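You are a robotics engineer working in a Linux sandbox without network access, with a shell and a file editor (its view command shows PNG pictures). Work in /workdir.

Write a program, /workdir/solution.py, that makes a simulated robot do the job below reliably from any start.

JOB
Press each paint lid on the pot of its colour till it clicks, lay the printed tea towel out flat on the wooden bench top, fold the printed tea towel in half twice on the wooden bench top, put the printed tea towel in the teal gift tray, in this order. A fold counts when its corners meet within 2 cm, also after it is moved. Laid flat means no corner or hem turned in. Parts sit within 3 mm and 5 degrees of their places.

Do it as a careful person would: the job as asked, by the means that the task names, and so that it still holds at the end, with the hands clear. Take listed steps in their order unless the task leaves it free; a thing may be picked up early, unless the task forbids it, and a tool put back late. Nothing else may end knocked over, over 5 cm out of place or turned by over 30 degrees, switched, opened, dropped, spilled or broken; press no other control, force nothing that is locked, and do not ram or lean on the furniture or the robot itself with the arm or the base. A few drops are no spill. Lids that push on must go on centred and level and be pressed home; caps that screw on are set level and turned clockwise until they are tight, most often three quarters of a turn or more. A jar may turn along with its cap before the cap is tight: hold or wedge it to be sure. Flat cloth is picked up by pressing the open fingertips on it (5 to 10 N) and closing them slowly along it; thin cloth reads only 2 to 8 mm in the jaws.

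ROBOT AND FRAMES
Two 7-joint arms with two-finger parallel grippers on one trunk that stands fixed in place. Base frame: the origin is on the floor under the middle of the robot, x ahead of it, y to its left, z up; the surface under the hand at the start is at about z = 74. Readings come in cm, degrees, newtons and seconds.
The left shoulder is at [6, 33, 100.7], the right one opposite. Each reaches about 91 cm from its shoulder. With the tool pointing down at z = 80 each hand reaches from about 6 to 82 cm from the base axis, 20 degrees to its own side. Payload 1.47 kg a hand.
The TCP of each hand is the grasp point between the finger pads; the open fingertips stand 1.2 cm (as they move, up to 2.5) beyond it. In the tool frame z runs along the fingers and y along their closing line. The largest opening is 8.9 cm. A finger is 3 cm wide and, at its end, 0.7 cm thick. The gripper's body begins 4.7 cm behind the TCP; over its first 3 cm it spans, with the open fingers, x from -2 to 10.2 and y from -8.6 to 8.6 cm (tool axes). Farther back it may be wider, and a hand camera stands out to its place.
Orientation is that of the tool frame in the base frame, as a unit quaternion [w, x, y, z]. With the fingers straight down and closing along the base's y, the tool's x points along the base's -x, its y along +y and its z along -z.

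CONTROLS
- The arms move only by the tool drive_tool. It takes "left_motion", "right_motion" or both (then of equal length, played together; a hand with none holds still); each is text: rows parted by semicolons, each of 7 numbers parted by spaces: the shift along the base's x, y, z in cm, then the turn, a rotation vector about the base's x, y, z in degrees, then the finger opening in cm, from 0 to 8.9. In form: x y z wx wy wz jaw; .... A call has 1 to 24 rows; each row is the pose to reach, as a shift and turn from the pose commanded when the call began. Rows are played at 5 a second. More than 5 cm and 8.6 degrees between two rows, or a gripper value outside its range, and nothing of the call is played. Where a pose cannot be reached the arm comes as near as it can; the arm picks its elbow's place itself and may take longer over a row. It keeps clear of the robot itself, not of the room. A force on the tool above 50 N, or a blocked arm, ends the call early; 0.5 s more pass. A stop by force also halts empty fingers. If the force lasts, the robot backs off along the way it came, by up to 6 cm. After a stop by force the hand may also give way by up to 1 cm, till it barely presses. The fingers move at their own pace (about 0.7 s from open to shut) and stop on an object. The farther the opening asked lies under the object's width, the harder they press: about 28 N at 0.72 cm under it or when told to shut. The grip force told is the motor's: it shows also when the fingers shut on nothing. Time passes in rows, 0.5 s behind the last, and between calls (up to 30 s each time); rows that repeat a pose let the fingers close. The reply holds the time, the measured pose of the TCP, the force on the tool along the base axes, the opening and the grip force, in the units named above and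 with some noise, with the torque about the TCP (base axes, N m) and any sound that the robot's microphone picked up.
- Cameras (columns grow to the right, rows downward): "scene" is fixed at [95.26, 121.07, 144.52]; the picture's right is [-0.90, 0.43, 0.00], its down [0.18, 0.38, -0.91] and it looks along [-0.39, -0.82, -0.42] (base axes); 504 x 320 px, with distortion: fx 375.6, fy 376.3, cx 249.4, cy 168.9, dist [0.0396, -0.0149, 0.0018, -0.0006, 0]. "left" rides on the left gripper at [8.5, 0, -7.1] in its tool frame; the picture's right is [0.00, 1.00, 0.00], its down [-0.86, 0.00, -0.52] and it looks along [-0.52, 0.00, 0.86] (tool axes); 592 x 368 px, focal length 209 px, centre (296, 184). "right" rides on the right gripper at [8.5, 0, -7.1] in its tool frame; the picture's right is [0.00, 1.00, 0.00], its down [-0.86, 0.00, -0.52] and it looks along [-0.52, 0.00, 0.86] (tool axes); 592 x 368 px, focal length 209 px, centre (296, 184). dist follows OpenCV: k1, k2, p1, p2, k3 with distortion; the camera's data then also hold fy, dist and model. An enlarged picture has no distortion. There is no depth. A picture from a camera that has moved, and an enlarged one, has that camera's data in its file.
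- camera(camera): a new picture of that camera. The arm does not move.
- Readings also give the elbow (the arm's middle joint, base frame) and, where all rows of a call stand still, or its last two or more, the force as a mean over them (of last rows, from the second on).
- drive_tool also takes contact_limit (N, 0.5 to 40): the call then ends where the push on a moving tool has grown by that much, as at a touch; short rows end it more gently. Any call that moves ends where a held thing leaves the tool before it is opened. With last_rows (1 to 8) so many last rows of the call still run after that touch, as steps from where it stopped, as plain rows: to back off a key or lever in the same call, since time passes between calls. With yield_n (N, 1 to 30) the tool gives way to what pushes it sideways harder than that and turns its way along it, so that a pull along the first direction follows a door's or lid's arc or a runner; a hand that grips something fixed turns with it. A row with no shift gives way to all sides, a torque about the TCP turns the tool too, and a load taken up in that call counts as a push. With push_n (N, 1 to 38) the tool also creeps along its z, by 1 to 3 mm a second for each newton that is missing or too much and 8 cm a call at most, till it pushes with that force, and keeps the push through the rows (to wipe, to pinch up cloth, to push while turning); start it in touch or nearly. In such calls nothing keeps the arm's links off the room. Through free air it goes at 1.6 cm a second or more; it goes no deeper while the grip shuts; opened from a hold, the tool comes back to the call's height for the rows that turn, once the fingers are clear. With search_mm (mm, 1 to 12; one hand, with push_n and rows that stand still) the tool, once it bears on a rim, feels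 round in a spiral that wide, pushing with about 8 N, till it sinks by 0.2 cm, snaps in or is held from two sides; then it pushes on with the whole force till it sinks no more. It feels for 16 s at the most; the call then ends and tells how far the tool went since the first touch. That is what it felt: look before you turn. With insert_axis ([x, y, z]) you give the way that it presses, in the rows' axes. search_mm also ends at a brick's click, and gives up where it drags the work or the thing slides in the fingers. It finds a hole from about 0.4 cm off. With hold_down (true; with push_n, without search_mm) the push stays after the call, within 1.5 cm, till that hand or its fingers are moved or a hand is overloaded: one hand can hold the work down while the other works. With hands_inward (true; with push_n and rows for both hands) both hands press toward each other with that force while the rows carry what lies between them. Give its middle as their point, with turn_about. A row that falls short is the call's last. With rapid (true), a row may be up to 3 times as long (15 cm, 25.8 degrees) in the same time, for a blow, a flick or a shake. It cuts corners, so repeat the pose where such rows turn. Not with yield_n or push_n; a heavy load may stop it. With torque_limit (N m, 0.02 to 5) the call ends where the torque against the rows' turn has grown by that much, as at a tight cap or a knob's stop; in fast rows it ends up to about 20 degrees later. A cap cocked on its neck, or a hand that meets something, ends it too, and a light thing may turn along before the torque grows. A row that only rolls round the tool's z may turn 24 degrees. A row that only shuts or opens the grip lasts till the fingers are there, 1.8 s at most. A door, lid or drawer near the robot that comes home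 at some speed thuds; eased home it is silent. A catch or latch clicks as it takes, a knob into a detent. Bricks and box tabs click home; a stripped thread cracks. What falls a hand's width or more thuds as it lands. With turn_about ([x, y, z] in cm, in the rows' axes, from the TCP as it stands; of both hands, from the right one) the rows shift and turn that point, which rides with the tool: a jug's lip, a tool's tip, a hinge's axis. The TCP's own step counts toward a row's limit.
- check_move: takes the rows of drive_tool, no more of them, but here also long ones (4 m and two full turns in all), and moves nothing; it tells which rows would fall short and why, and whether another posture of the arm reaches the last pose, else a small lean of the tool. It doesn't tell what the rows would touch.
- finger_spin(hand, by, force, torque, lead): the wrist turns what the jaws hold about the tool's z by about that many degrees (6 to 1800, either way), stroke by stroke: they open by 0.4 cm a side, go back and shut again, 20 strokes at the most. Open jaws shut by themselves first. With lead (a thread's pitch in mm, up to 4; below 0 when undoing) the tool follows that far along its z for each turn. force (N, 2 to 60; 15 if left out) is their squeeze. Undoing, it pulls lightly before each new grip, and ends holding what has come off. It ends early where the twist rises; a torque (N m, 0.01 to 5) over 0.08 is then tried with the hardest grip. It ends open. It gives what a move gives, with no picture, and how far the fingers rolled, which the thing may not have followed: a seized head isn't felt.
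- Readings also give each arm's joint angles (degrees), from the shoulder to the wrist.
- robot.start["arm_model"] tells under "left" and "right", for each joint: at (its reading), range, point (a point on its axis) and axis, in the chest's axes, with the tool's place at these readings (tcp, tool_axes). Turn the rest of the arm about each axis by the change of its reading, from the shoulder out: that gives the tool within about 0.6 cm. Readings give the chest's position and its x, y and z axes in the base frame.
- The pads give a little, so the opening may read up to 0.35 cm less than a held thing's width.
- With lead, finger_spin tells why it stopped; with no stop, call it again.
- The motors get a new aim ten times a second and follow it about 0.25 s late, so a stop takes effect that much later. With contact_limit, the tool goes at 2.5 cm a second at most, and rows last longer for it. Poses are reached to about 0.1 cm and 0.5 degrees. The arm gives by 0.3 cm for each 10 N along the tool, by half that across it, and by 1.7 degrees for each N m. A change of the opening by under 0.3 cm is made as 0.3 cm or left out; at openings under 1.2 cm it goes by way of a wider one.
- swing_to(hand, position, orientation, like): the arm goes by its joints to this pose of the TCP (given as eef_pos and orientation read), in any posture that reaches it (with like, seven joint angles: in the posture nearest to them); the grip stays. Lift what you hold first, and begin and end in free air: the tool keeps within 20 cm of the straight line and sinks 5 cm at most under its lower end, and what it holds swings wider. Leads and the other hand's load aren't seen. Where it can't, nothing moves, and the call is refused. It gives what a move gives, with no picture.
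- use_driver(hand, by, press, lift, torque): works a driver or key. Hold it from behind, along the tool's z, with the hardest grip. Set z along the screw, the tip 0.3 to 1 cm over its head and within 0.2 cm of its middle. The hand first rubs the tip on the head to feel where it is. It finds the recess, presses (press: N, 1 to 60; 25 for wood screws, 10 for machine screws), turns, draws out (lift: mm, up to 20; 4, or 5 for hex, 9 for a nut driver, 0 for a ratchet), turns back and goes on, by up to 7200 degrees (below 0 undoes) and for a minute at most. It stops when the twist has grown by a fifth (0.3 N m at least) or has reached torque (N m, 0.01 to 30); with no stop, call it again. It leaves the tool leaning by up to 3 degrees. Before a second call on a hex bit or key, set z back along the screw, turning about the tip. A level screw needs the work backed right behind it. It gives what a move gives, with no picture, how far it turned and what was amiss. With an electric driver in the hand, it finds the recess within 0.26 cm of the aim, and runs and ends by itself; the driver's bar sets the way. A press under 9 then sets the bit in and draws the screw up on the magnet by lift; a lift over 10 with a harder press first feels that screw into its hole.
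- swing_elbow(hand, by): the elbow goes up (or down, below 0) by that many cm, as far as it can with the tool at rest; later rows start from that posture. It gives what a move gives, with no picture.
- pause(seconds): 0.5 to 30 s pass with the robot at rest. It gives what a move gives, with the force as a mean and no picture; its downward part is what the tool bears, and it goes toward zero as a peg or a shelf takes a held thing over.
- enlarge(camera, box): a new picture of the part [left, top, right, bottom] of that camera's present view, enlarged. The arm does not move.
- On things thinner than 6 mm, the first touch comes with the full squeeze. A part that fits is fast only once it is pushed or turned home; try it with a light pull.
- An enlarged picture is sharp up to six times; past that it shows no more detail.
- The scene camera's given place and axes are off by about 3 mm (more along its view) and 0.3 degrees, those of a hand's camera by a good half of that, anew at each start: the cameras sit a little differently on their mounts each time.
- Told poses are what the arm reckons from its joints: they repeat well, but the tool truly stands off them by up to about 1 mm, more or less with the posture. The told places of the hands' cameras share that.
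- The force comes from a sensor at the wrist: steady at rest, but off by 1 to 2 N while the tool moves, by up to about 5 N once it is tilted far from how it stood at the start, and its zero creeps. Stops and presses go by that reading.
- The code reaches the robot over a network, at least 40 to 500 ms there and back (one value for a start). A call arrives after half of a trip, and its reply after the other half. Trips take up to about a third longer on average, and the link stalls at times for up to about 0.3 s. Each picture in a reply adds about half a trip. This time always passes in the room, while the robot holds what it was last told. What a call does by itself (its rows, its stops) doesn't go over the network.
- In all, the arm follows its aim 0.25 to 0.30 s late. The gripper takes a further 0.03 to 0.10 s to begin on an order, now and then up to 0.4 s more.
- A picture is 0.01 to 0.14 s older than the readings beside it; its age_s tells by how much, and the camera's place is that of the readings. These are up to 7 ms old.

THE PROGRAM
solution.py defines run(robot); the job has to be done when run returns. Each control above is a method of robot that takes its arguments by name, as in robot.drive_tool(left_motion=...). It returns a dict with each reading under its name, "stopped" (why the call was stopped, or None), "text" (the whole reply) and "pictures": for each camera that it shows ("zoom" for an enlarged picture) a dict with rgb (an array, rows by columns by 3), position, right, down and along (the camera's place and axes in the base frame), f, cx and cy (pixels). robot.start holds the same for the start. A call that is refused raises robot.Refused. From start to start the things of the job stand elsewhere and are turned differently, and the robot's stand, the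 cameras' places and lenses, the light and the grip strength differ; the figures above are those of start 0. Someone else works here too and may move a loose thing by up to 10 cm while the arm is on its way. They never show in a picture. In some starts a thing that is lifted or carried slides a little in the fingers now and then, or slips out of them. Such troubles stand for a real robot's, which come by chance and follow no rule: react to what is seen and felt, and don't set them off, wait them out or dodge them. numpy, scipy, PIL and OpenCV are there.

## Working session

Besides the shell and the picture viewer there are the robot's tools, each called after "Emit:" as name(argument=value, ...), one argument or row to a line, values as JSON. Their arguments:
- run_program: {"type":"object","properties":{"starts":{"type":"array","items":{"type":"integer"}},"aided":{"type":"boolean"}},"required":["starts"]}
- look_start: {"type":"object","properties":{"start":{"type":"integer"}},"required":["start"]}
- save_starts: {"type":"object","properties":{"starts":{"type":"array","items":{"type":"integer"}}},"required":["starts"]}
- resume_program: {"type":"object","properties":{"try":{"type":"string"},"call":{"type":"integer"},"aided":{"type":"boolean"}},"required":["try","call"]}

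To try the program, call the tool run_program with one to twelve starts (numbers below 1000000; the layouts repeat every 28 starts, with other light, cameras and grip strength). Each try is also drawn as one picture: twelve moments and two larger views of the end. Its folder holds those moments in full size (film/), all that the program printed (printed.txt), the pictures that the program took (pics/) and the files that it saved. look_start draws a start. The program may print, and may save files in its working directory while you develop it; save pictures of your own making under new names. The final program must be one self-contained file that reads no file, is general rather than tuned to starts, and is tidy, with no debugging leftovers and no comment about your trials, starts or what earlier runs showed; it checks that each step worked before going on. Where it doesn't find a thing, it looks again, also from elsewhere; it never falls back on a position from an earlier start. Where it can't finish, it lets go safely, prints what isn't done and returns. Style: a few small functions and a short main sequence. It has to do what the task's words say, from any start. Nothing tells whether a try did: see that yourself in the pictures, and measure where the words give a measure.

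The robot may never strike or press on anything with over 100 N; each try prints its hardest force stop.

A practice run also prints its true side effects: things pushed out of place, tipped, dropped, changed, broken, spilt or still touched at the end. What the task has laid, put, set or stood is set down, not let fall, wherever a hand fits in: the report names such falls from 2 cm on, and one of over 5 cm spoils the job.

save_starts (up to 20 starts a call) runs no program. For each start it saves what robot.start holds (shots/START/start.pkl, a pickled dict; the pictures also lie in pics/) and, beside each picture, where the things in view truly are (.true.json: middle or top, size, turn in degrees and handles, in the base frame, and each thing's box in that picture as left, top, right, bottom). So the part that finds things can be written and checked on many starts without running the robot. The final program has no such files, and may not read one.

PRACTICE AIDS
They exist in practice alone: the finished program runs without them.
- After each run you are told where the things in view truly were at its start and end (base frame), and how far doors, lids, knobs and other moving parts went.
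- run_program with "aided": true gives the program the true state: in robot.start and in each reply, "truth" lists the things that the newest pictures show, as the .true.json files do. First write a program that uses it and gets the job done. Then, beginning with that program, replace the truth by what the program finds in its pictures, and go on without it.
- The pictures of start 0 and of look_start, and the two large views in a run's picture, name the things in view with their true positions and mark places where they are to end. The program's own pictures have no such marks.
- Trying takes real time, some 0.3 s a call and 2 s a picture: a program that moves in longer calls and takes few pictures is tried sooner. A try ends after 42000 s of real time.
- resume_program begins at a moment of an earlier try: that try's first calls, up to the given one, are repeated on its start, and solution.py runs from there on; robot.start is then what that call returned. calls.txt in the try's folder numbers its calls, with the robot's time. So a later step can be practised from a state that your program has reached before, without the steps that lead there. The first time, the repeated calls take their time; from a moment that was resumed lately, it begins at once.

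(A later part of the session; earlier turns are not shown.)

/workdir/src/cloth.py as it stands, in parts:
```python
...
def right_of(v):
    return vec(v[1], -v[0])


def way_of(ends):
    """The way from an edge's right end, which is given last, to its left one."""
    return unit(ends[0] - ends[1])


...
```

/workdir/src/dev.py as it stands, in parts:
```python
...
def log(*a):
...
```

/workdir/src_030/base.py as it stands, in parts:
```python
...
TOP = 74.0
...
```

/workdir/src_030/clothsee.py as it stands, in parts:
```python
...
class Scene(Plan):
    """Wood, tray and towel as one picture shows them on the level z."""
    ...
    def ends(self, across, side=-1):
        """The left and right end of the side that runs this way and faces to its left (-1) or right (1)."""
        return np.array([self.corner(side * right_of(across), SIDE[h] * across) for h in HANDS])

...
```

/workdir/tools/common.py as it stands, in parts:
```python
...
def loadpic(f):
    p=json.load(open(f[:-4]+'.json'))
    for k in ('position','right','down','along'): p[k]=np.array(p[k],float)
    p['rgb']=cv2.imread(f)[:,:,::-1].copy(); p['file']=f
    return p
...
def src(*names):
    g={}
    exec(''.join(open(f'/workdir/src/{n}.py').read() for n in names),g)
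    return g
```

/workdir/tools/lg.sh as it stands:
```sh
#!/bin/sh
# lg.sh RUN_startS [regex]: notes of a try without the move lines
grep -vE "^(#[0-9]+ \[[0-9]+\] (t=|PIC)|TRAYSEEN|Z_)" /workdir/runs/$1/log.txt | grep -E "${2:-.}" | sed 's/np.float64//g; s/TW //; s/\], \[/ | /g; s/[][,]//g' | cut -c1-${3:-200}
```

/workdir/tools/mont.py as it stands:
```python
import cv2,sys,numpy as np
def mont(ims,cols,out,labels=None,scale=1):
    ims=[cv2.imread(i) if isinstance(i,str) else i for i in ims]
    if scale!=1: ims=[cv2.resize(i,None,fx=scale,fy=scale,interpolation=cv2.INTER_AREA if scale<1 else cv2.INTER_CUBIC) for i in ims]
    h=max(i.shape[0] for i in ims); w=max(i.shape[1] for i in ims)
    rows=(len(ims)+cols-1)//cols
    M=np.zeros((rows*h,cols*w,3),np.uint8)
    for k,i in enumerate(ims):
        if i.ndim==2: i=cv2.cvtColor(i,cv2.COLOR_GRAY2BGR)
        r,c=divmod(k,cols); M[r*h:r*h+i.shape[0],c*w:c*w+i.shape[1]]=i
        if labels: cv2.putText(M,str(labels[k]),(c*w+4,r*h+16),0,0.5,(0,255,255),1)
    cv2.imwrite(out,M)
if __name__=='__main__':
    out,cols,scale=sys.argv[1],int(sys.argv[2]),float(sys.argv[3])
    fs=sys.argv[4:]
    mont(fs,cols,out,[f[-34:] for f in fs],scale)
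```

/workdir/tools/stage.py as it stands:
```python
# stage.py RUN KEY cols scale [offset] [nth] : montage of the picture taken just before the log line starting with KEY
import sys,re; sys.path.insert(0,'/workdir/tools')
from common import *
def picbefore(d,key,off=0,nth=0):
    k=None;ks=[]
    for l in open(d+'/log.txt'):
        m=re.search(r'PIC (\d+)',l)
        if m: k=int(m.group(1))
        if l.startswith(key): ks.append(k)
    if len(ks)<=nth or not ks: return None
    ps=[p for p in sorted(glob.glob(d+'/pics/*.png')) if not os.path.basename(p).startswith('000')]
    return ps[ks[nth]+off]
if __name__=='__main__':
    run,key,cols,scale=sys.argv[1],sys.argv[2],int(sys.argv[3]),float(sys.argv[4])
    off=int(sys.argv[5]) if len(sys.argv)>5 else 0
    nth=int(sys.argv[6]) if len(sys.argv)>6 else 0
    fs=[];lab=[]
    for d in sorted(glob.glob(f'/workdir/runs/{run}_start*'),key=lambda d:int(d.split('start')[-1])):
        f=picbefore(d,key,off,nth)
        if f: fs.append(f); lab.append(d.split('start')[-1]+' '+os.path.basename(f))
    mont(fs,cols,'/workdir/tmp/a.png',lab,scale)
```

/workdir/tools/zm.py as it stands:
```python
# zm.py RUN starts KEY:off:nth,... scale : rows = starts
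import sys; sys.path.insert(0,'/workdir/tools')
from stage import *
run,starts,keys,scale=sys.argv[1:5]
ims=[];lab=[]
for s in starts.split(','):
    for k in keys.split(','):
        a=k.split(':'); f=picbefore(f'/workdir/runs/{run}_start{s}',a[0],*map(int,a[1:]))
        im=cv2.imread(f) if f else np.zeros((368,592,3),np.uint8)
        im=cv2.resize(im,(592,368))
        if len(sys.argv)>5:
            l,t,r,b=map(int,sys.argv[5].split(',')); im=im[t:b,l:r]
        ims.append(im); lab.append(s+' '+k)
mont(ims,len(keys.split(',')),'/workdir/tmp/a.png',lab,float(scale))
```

View /workdir/tmp/a.png

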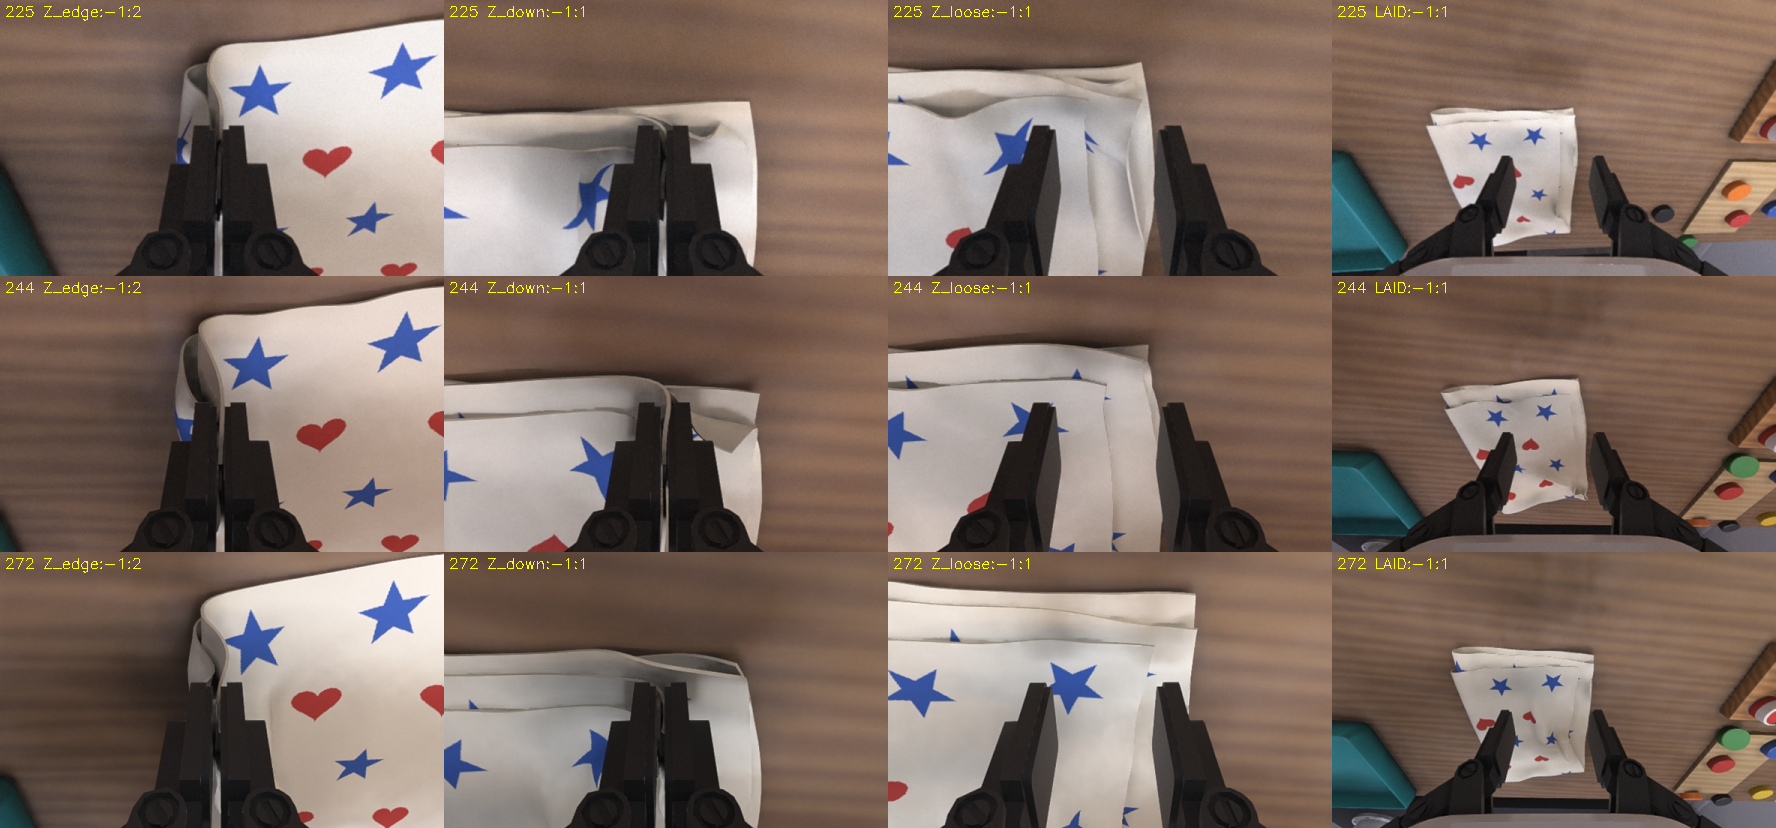

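```bash
cd /workdir && for s in 225 244 272 228 249 279 248 276; do echo "== $s"; tools/lg.sh 030_start$s "DOWN|LOOSE|LAID|PRESS" 150 | tail -n +1 | awk '/DOWN/{n++} n>=1' | sed -n '4,14p' | sed 's/ xy.*//'; done; python tools/zm.py 030 248,276,249 Z_under:0:0,Z_edge:-1:2,Z_down:-1:1,Z_loose:-1:1 0.75
```

```text
== 225
PRESS 5.0 5.1
DOWN 61.16 -13.01 74.96 41.47 -14.3 75.18 (63.1 -15.9 0.1) (62.3 -12.8 1.2) (61.3 -12.8 3.0) (62.3 -15.0 0.3)
LOOSE (63.1 -16.0 0.1) (61.7 -13.9 1.1) (61.9 -16.0 1.3) (62.5 -15.6 0.3)
PRESS 2.8 3.9
LAID (63.3 -16.0 0.1) (62.1 -14.5 1.0) (62.7 -16.3 1.2) (62.8 -15.8 0.3)
PRESS 4.0 5.9
DOWN 39.77 36.84 75.41 40.01 16.73 75.43 (39.9 16.2 2.0) (40.1 16.8 2.3) (40.1 16.6 3.5) (40.0 16.4 2.4)
LOOSE (37.7 15.9 0.5) (38.8 16.3 1.5) (37.2 15.8 1.7) (37.5 16.1 0.6)
PRESS 2.6 4.3
LAID (37.8 15.7 0.5) (38.8 16.1 1.3) (37.2 15.7 1.4) (37.5 15.8 0.6)
== 244
PRESS 7.3 4.5
DOWN 56.76 -13.42 75.06 37.31 -14.05 75.26 (58.4 -16.5 0.6) (57.9 -13.2 1.5) (57.9 -13.3 3.4) (56.8 -15.6 1.8)
LOOSE (58.5 -16.5 0.1) (57.1 -14.8 1.1) (58.5 -16.2 1.6) (58.2 -16.4 1.2)
PRESS 3.0 2.3
LAID (58.9 -16.4 0.1) (57.1 -15.4 0.9) (58.9 -16.1 1.1) (58.8 -16.3 0.9)
PRESS 4.8 5.0
PRESS 2.9
PRESS 5.0
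PRESS 5.7
PRESS 1.6
PRESS 3.1
== 272
PRESS 9.5 8.1
DOWN 55.74 -13.82 74.85 36.13 -15.09 74.95 (57.9 -16.3 0.9) (56.3 -13.9 1.5) (57.0 -13.8 1.6) (58.0 -16.2 1.7)
LOOSE (58.4 -18.4 0.4) (56.8 -17.6 1.2) (57.7 -18.8 2.0) (58.6 -18.9 1.6)
PRESS 2.1 2.7
LAID (58.1 -18.4 0.4) (56.7 -17.7 1.0) (57.6 -18.9 1.7) (58.5 -18.9 1.5)
PRESS 3.6 4.2
DOWN 29.9 40.23 75.31 29.19 20.35 75.63 (28.3 20.0 1.2) (29.3 20.5 2.9) (29.2 20.9 4.1) (29.1 20.0 2.5)
LOOSE (28.1 19.6 0.5) (28.0 20.2 1.6) (26.6 20.2 2.1) (27.6 19.5 0.9)
PRESS 3.3 5.2
LAID (28.2 19.5 0.5) (27.9 20.1 1.3) (26.3 20.0 1.5) (27.6 19.4 0.7)
== 228
PRESS 5.7 5.8
DOWN 56.1 -13.9 75.25 36.39 -13.65 75.31 (59.2 -16.0 0.5) (55.9 -14.1 2.3) (56.2 -13.8 3.2) (58.7 -16.0 1.5)
LOOSE (59.1 -15.7 0.8) (56.4 -15.5 0.9) (57.8 -16.4 1.5) (58.7 -15.8 1.5)
PRESS 3.0 1.8
LAID (59.4 -15.7 0.7) (57.2 -15.8 0.7) (58.3 -16.6 0.8) (59.1 -15.8 1.4)
PRESS 4.3 5.4
DOWN 36.52 33.94 75.35 33.94 14.57 75.36 (43.3 29.4 0.5) (33.5 15.2 2.2) (33.5 15.1 2.3) (34.1 14.3 2.3)
LOOSE (43.3 29.4 0.5) (32.7 14.4 1.3) (31.8 13.7 1.6) (32.1 12.9 1.4)
PRESS 4.6 2.1
LAID (43.3 29.4 0.5) (32.6 14.3 1.2) (31.6 13.5 1.4) (32.0 12.7 1.1)
== 249
PRESS 5.1
DOWN 60.03 -16.08 75.05 40.02 -13.16 75.01 (61.4 -18.8 0.2) (59.4 -16.6 1.7) (60.1 -15.6 3.0) (61.1 -18.4 1.0)
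LOOSE (61.3 -18.8 0.5) (60.1 -17.1 1.0) (61.7 -18.4 1.2) (61.0 -18.5 1.0)
PRESS 3.3 4.7
LAID (61.2 -18.7 0.4) (60.3 -17.2 1.0) (61.6 -18.3 0.9) (61.0 -18.4 0.7)
PRESS 6.2
DOWN 39.6 46.88 75.3 37.83 26.17 75.45 (36.7 25.2 0.5) (37.8 26.3 2.1) (37.9 26.1 2.6) (37.1 26.7 2.3)
LOOSE (36.2 24.7 0.5) (37.1 24.8 1.4) (35.7 24.1 1.5) (34.7 25.0 1.6)
PRESS 2.2 2.0
LAID (36.1 24.6 0.5) (37.0 24.4 1.3) (35.5 23.8 1.1) (34.5 24.8 1.1)
== 279
PRESS 4.7 4.9
DOWN 61.13 -13.95 74.98 42.43 -14.4 74.88 (61.2 -13.5 3.0) (63.4 -16.2 0.2) (63.0 -15.9 0.1) (60.9 -14.1 1.6)
LOOSE (63.6 -16.2 1.8) (63.4 -16.2 0.3) (63.0 -16.0 0.2) (61.1 -15.0 1.2)
PRESS 2.4 2.9
LAID (63.9 -16.8 0.7) (63.5 -16.2 0.2) (63.1 -15.9 0.1) (61.5 -15.2 1.0)
PRESS 5.6 6.2
== 248
PRESS 9.1 7.2
DOWN 57.04 -12.33 75.35 37.51 -13.08 75.1 (60.2 -14.6 0.8) (56.6 -12.7 2.5) (57.0 -12.4 3.4) (59.4 -14.2 1.4)
LOOSE (60.3 -14.4 0.7) (57.4 -14.4 2.2) (58.4 -15.5 2.3) (60.2 -14.4 0.8)
PRESS 3.1 4.5
LAID (61.1 -15.1 0.5) (59.7 -15.6 1.4) (59.7 -17.0 0.7) (61.0 -15.0 0.7)
PRESS 4.6 3.6
PRESS 2.4
PRESS 4.8
PRESS 1.9
== 276
PRESS 7.2
DOWN 58.64 -14.19 75.22 38.47 -14.51 75.27 (58.6 -14.4 3.3) (59.0 -14.4 1.2) (59.9 -15.1 0.1) (58.6 -14.2 1.8)
LOOSE (60.6 -16.0 1.9) (59.7 -15.0 1.0) (59.8 -15.2 0.1) (59.5 -15.3 1.2)
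PRESS 2.9 4.0
LAID (61.0 -16.3 0.8) (60.0 -15.2 0.5) (59.9 -15.2 0.1) (59.9 -15.8 0.9)
PRESS 3.9
PRESS 4.5
PRESS 5.4
DOWN 30.98 37.46 75.62 27.51 17.97 75.39 (26.6 18.9 2.0) (33.7 32.6 0.5) (33.2 32.2 1.3) (27.1 18.4 3.0)
LOOSE (25.7 17.8 2.9) (33.4 32.4 0.5) (33.0 32.1 1.4) (26.5 17.7 3.0)
PRESS 4.3 4.0
```

View /workdir/tmp/a.png

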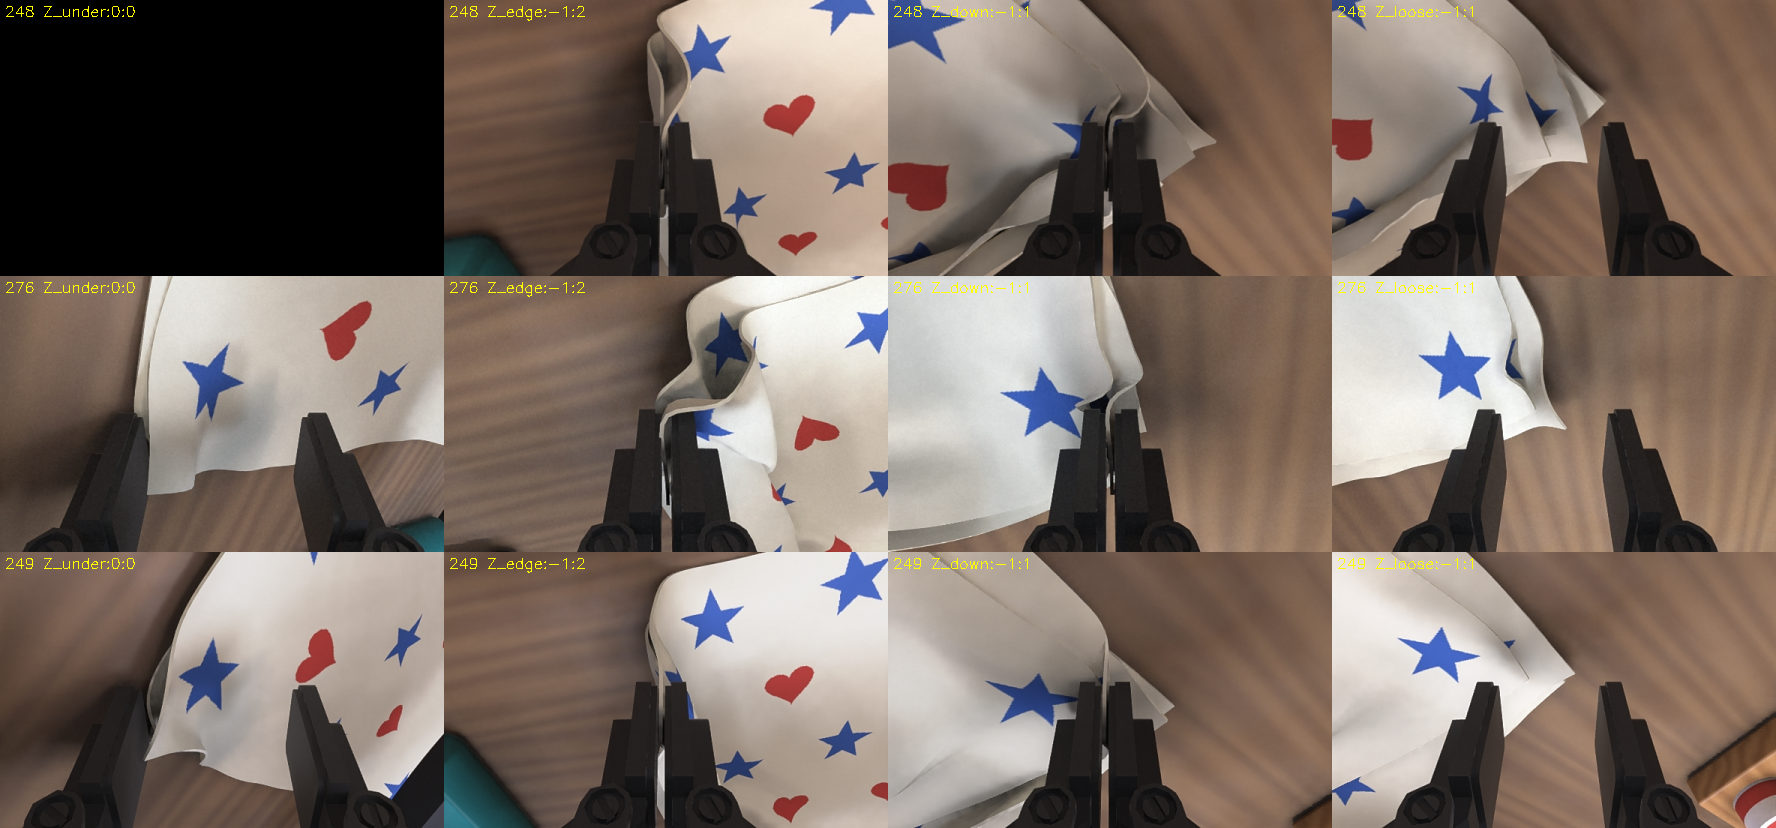

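```bash
cd /workdir && for s in 249 276 237 251 256; do echo "== $s"; grep -B3 -A3 "^Z_under" runs/030_start$s/log.txt | grep -vE "^(--|Z_under)" | sed 's/\[166, 130, 426, 292\]//; s/j7.*//' | cut -c1-170 | head -6; done; python tools/zm.py 030 249,276,237,251 Z_under:0:0,Z_scooped:0:0 0.9
```

```text
== 249
#113 [2530] t=245.8  l n=5 [60.51, 15.33, 75.96, 133.03, -21.84, -20.59] F[0.0, -0.2, -1.6] w5.01 
#114 [2540] t=247.8  l n=5 [58.54, 13.53, 75.63, 133.03, -21.84, -20.59] F[-0.2, -0.3, -1.4] w5.01 
#115 [2544] PIC 33 left  [[61.6, -18.8, 75.1], [59.6, 15.3, 75.4], [60.4, 15.8, 75.9], [60.8, -18.8, 75.5]] 0.52 75.9
#116 [2573] t=251.6  l n=10 [60.21, 14.99, 74.73, 133.03, -21.92, -20.79] F[-0.6, -0.9, 1.0] w0.25 
#117 [2580] PIC 34 left  [[61.8, -18.6, 74.9], [60.1, 15.7, 75.3], [61.0, 15.6, 76.5], [61.1, -18.4, 75.5]] 0.52 76.5
Z_scooped 0.25
== 276
#175 [3400] t=326.0  l n=5 [57.48, 3.38, 76.03, 111.34, -27.8, -10.91] F[-0.8, 0.5, -0.5] w5.00 
#176 [3407] t=327.7  l n=5 [55.0, 2.46, 75.5, 111.5, -27.65, -10.76] F[-0.6, 0.5, -0.7] w5.00 
#177 [3409] PIC 43 left  [[57.4, 4.3, 75.7], [58.0, -29.4, 75.9], [59.1, -30.2, 74.1], [56.7, 3.1, 75.2]] 0.51 75.9
#178 [3429] t=330.7  l n=10 [57.14, 3.18, 74.74, 111.44, -27.99, -11.22] F[-1.7, 0.1, 2.6] w0.32 
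#179 [3432] PIC 44 left  [[57.9, 4.2, 76.6], [58.0, -29.3, 75.9], [59.0, -30.2, 74.1], [57.5, 3.2, 75.2]] 0.51 76.6
Z_scooped 0.32
== 237
#138 [2537] t=233.2  l n=5 [56.01, 15.72, 76.17, 106.07, -28.87, -8.29] F[0.2, -0.4, 1.0] w4.96 
#139 [2547] t=234.7  l n=5 [53.44, 14.95, 75.5, 106.07, -28.87, -8.29] F[0.1, -0.5, 0.9] w4.96 
#140 [2549] PIC 39 left  [[57.6, -17.3, 74.8], [55.1, 17.0, 74.4], [55.8, 17.1, 75.8], [57.1, -17.7, 75.8]] 0.52 75.9
#141 [2578] t=237.4  l n=10 [55.61, 15.49, 74.64, 106.17, -28.88, -8.32] F[0.2, -1.0, 2.3] w0.20 
#142 [2580] PIC 40 left  [[57.6, -17.3, 74.8], [55.2, 16.9, 74.6], [56.0, 17.1, 76.1], [57.1, -17.7, 75.8]] 0.52 76.1
Z_scooped 0.2
== 251
#119 [2148] t=202.0  l n=5 [59.49, 6.38, 76.19, 110.32, -27.8, -10.31] F[0.5, -0.5, -0.4] w5.04 
#120 [2157] t=203.6  l n=5 [56.74, 5.36, 75.39, 110.35, -28.58, -10.63] F[0.3, -0.2, -0.2] w5.04 
#121 [2159] PIC 33 left  [[61.9, -27.5, 74.4], [59.1, 7.1, 75.7], [59.4, 7.1, 76.3], [61.2, -25.9, 74.6]] 0.49 76.3
#122 [2191] t=206.3  l n=10 [59.01, 6.0, 74.83, 110.08, -28.57, -10.72] F[-0.2, -1.4, 4.5] w0.29 
#123 [2192] PIC 34 left  [[62.0, -27.5, 74.5], [59.5, 7.0, 76.2], [59.7, 7.1, 76.7], [61.2, -25.8, 74.7]] 0.5 76.7
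Z_scooped 0.29
== 256
#126 [2444] t=209.3  l n=5 [55.35, 1.96, 76.1, 132.01, -22.17, -20.18] F[-0.8, -0.3, 0.3] w5.00 
#127 [2451] t=210.9  l n=5 [53.33, 0.07, 75.6, 131.97, -22.2, -20.19] F[-0.1, -0.3, 0.2] w5.00 
#128 [2453] PIC 35 left  [[57.7, -31.4, 74.1], [53.6, 2.1, 75.1], [51.7, 2.5, 74.7], [56.0, -32.0, 75.9]] 0.48 77.1
#129 [2476] t=213.6  l n=10 [55.0, 1.57, 74.68, 131.97, -22.24, -20.3] F[-0.8, -0.6, 0.9] w0.14 
#130 [2478] PIC 36 left  [[57.8, -31.4, 74.1], [54.3, 2.5, 74.4], [51.5, 2.7, 74.8], [56.1, -31.8, 76.0]] 0.49 77.1
Z_scooped 0.14
```

View /workdir/tmp/a.png

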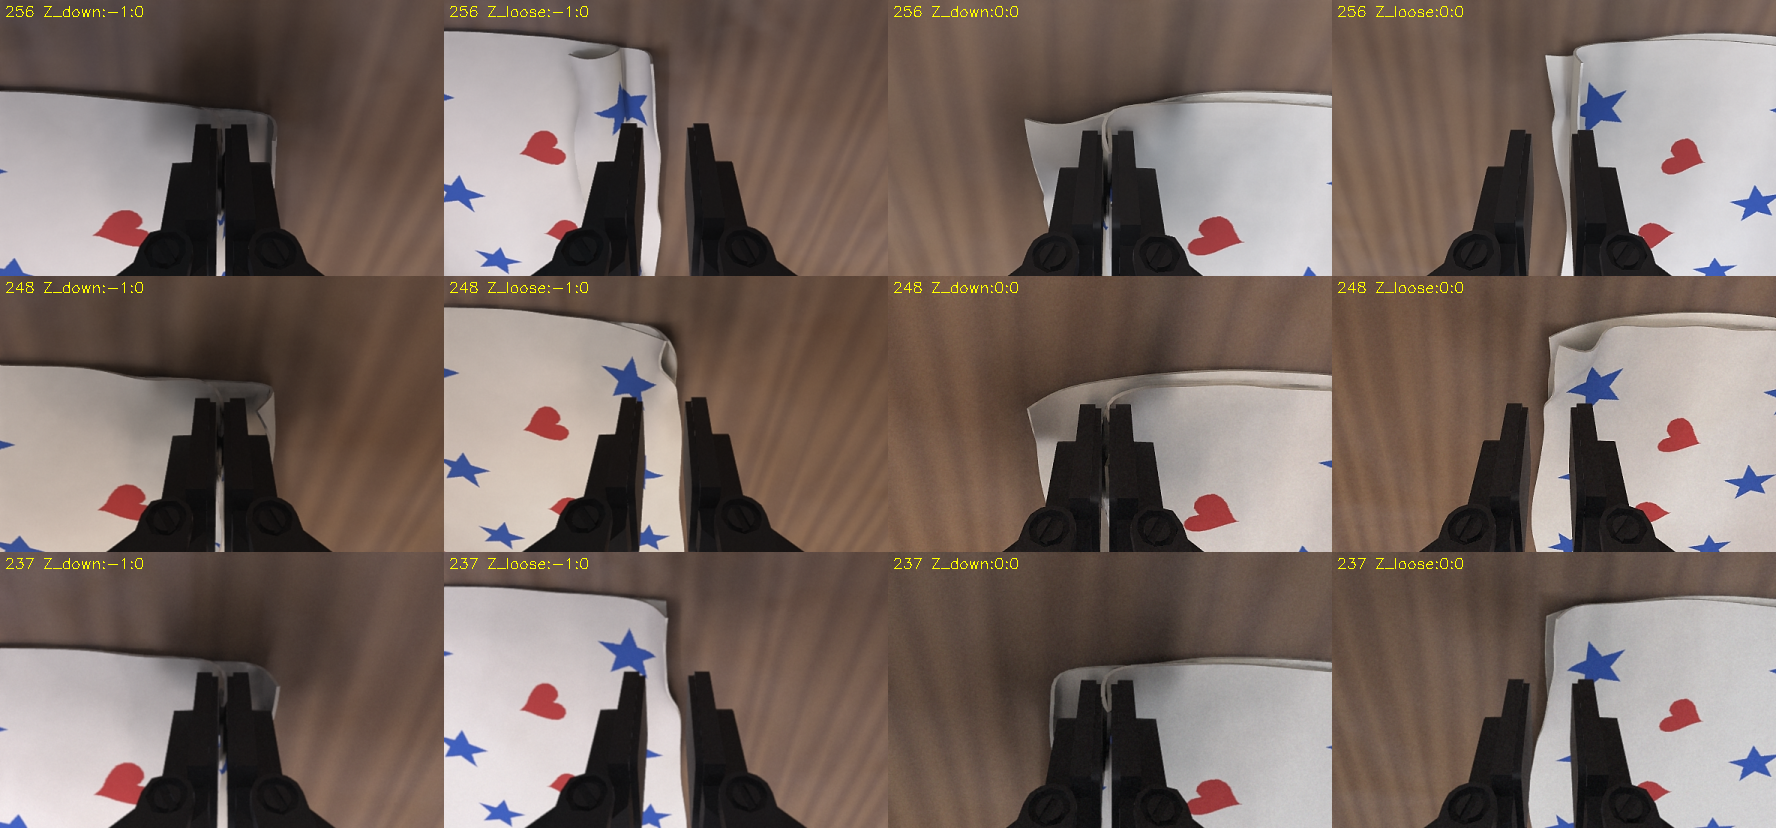

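```bash
cd /workdir; tools/lg.sh 030_start256 "DOWN" | head -1;  tools/lg.sh 030_start248 "DOWN" | head -1; tools/lg.sh 030_start237 "DOWN" | head -1; python tools/zm.py 030 256,248,237 Z_down:-1:0,Z_loose:-1:0,Z_down:0:0,Z_loose:0:0 0.75
```

```text
DOWN 53.72 1.45 74.99 54.63 -30.21 75.0 (57.6 -31.5 0.1) (55.4 2.7 1.6) (53.7 2.7 1.0) (54.6 -31.9 1.0) xy 34.6 xyz 34.6 open 0.48 top 2.4
DOWN 52.87 5.37 74.92 55.06 -26.51 75.04 (57.9 -27.6 1.2) (54.0 6.8 1.5) (52.7 6.5 0.9) (55.2 -26.6 2.7) xy 34.6 xyz 34.6 open 0.49 top 3.8
DOWN 54.11 16.1 74.95 54.59 -16.38 74.94 (56.4 -17.3 1.5) (55.9 17.4 1.5) (54.0 16.9 1.0) (54.6 -17.8 1.0) xy 35.2 xyz 35.2 open 0.49 top 2.4
```

View /workdir/tmp/a.png

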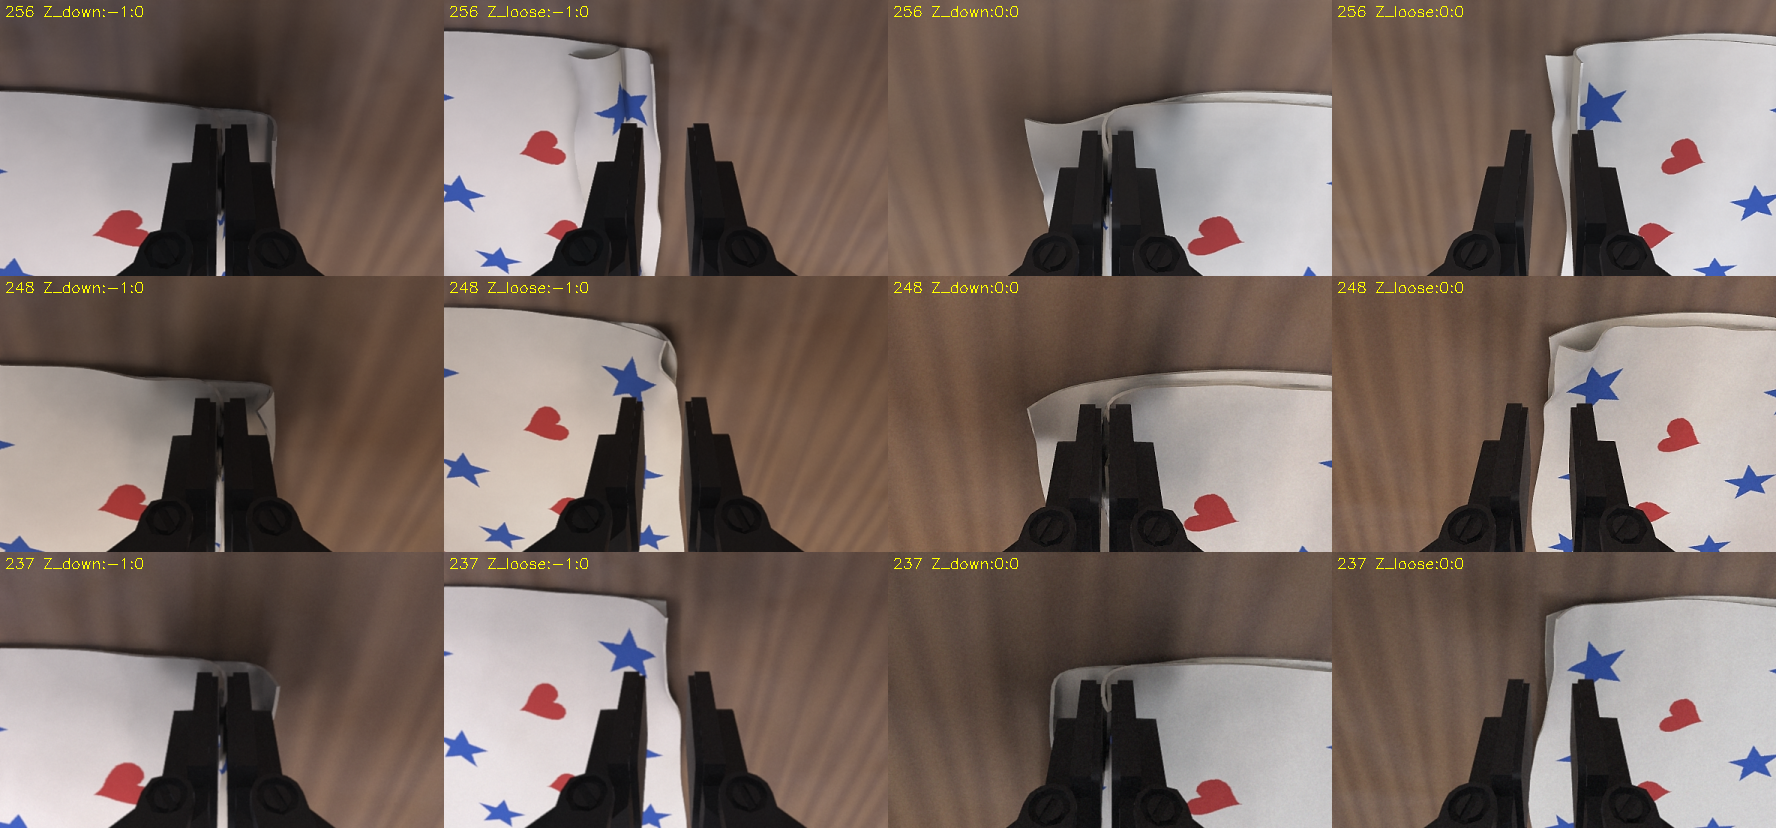

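```bash
cd /workdir && cat tools/common.py | head -50; python tools/zm.py 030 225,228,279,276 BEHIND:-1:0,BEHIND:0:0,BEHIND:-1:1,BEHIND:0:1 0.7
```

```text
import sys,json,glob,os,pickle,cv2,numpy as np
sys.path.insert(0,'/workdir/tools')
from mont import mont
def loadpic(f):
    p=json.load(open(f[:-4]+'.json'))
    for k in ('position','right','down','along'): p[k]=np.array(p[k],float)
    p['rgb']=cv2.imread(f)[:,:,::-1].copy(); p['file']=f
    return p
def runpics(r):
    return [loadpic(f) for f in sorted(glob.glob(f'/workdir/runs/{r}/pics/*.png')) if not os.path.basename(f).startswith('000')]
def start(s): return pickle.load(open(f'/workdir/shots/{s}/start.pkl','rb'))
def truth(s): return {t['name']:t for t in json.load(open(f'/workdir/shots/{s%28}/pics/000_scene.true.json'))['things']}
def src(*names):
    g={}
    exec(''.join(open(f'/workdir/src/{n}.py').read() for n in names),g)
    return g
```

View /workdir/tmp/a.png

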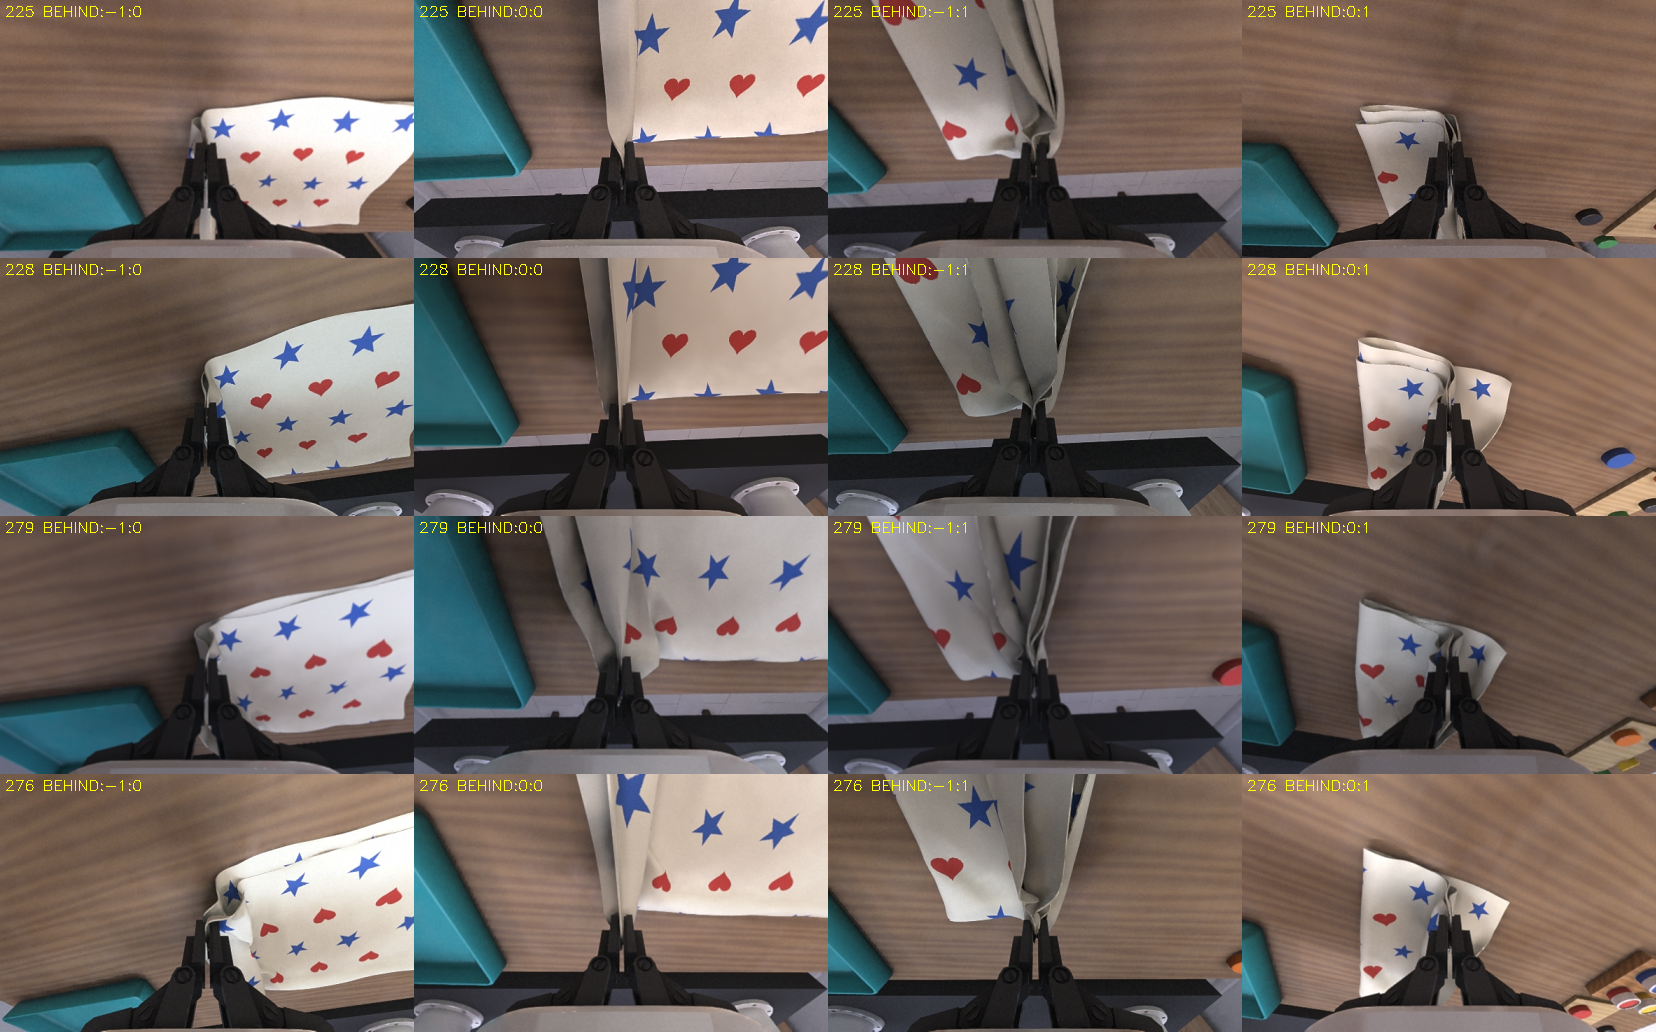

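```bash
cd /workdir && cat > tmp/t20.py <<'E'
import sys; sys.path.insert(0,'tools')
from stage import *
g=src('base','geom','dev','clothsee','devcloth','cloth'); globals().update({k:g[k] for k in ('Scene','vec','TOP','right_of','way_of','norm')})
for d in sorted(glob.glob('runs/030_start*')):
    n=0
    for l in open(d+'/log.txt'):
        if l.startswith('ENDS'):
            a=[float(x) for x in re.findall(r'-?\d+\.?\d*',l)[:6]]; layers=a[0]; ends=np.array(a[2:6]).reshape(2,2)
        if l.startswith('BEHIND'):
            i=0 if layers==2 else 1
            pic=loadpic(picbefore(d,'BEHIND',i-1,n)); n+=1
            s=Scene(pic,TOP+.2,(ends[i]-12,ends[i]+12),.1)
            out=-right_of(way_of(ends))
            q=(s.xy[s.cloth]-ends[i])@out
            print(d[-3:],layers,'extent %.1f'%q.max(),'area>-3.5: %.1f'%((q>-3.5).sum()*.01),l.strip(),end=' ')
        if l.startswith('HELD') and layers>1: print(l.split()[1:4], l.split('xy')[1])
E
python tmp/t20.py
```

```text
225 2.0 extent -7.2 area>-3.5: 0.0 BEHIND [0.0, 0.0] ['True', '0.2', '0.32']  26.6 
225 4.0 extent -8.5 area>-3.5: 0.0 BEHIND [0.0, 0.0] ['True', '0.4', '0.44']  0.9 
228 2.0 extent -6.9 area>-3.5: 0.0 BEHIND [0.0, 0.0] ['True', '0.24', '0.28']  27.3 
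228 4.0 extent -8.0 area>-3.5: 0.0 BEHIND [0.0, 0.0] ['True', '0.4', '0.32']  7.1 
244 2.0 extent -7.0 area>-3.5: 0.0 BEHIND [0.0, 0.0] ['True', '0.24', '0.29']  26.6 
244 4.0 extent -8.1 area>-3.5: 0.0 BEHIND [0.0, 0.0] ['True', '0.41', '0.36']  1.2 
248 2.0 extent -7.5 area>-3.5: 0.0 BEHIND [0.0, 0.0] ['True', '0.25', '0.25']  26.9 
248 4.0 extent -8.2 area>-3.5: 0.0 BEHIND [0.0, 0.0] ['True', '0.39', '0.31']  2.4 
249 2.0 extent -6.0 area>-3.5: 0.0 BEHIND [0.0, 0.0] ['True', '0.25', '0.67']  27.5 
249 4.0 extent -6.7 area>-3.5: 0.0 BEHIND [0.0, 0.0] ['True', '0.36', '0.28']  1.0 
256 2.0 extent -6.7 area>-3.5: 0.0 BEHIND [0.0, 0.0] ['False', '0.11', '0.4']  29.5 
256 2.0 extent -7.5 area>-3.5: 0.0 BEHIND [0.0, 0.0] ['True', '0.32', '0.22']  26.4 
256 4.0 extent 1.3 area>-3.5: 44.6 BEHIND [0.0, 0.78] ['False', '0.29', '0.5']  10.3 
272 2.0 extent -7.2 area>-3.5: 0.0 BEHIND [0.0, 0.0] ['True', '0.24', '0.63']  26.0 
272 4.0 extent -8.0 area>-3.5: 0.0 BEHIND [0.0, 0.0] ['True', '0.38', '0.38']  1.3 
276 2.0 extent -6.8 area>-3.5: 0.0 BEHIND [0.0, 0.0] ['True', '0.27', '0.27']  27.3 
276 4.0 extent 0.3 area>-3.5: 28.3 BEHIND [0.0, 0.58] ['False', '0.41', '0.27']  7.7 
276 4.0 extent 0.6 area>-3.5: 15.5 BEHIND [0.0, 0.26] ['False', '0.51', '0.32']  7.0 
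276 4.0 extent 0.3 area>-3.5: 27.1 BEHIND [0.0, 0.0] ['True', '0.84', '0.27']  6.9 
279 2.0 extent -6.9 area>-3.5: 0.0 BEHIND [0.0, 0.0] ['True', '0.24', '0.29']  27.2 
279 4.0 extent -8.3 area>-3.5: 0.0 BEHIND [0.0, 0.0] ['True', '0.45', '0.29']  6.7 
```

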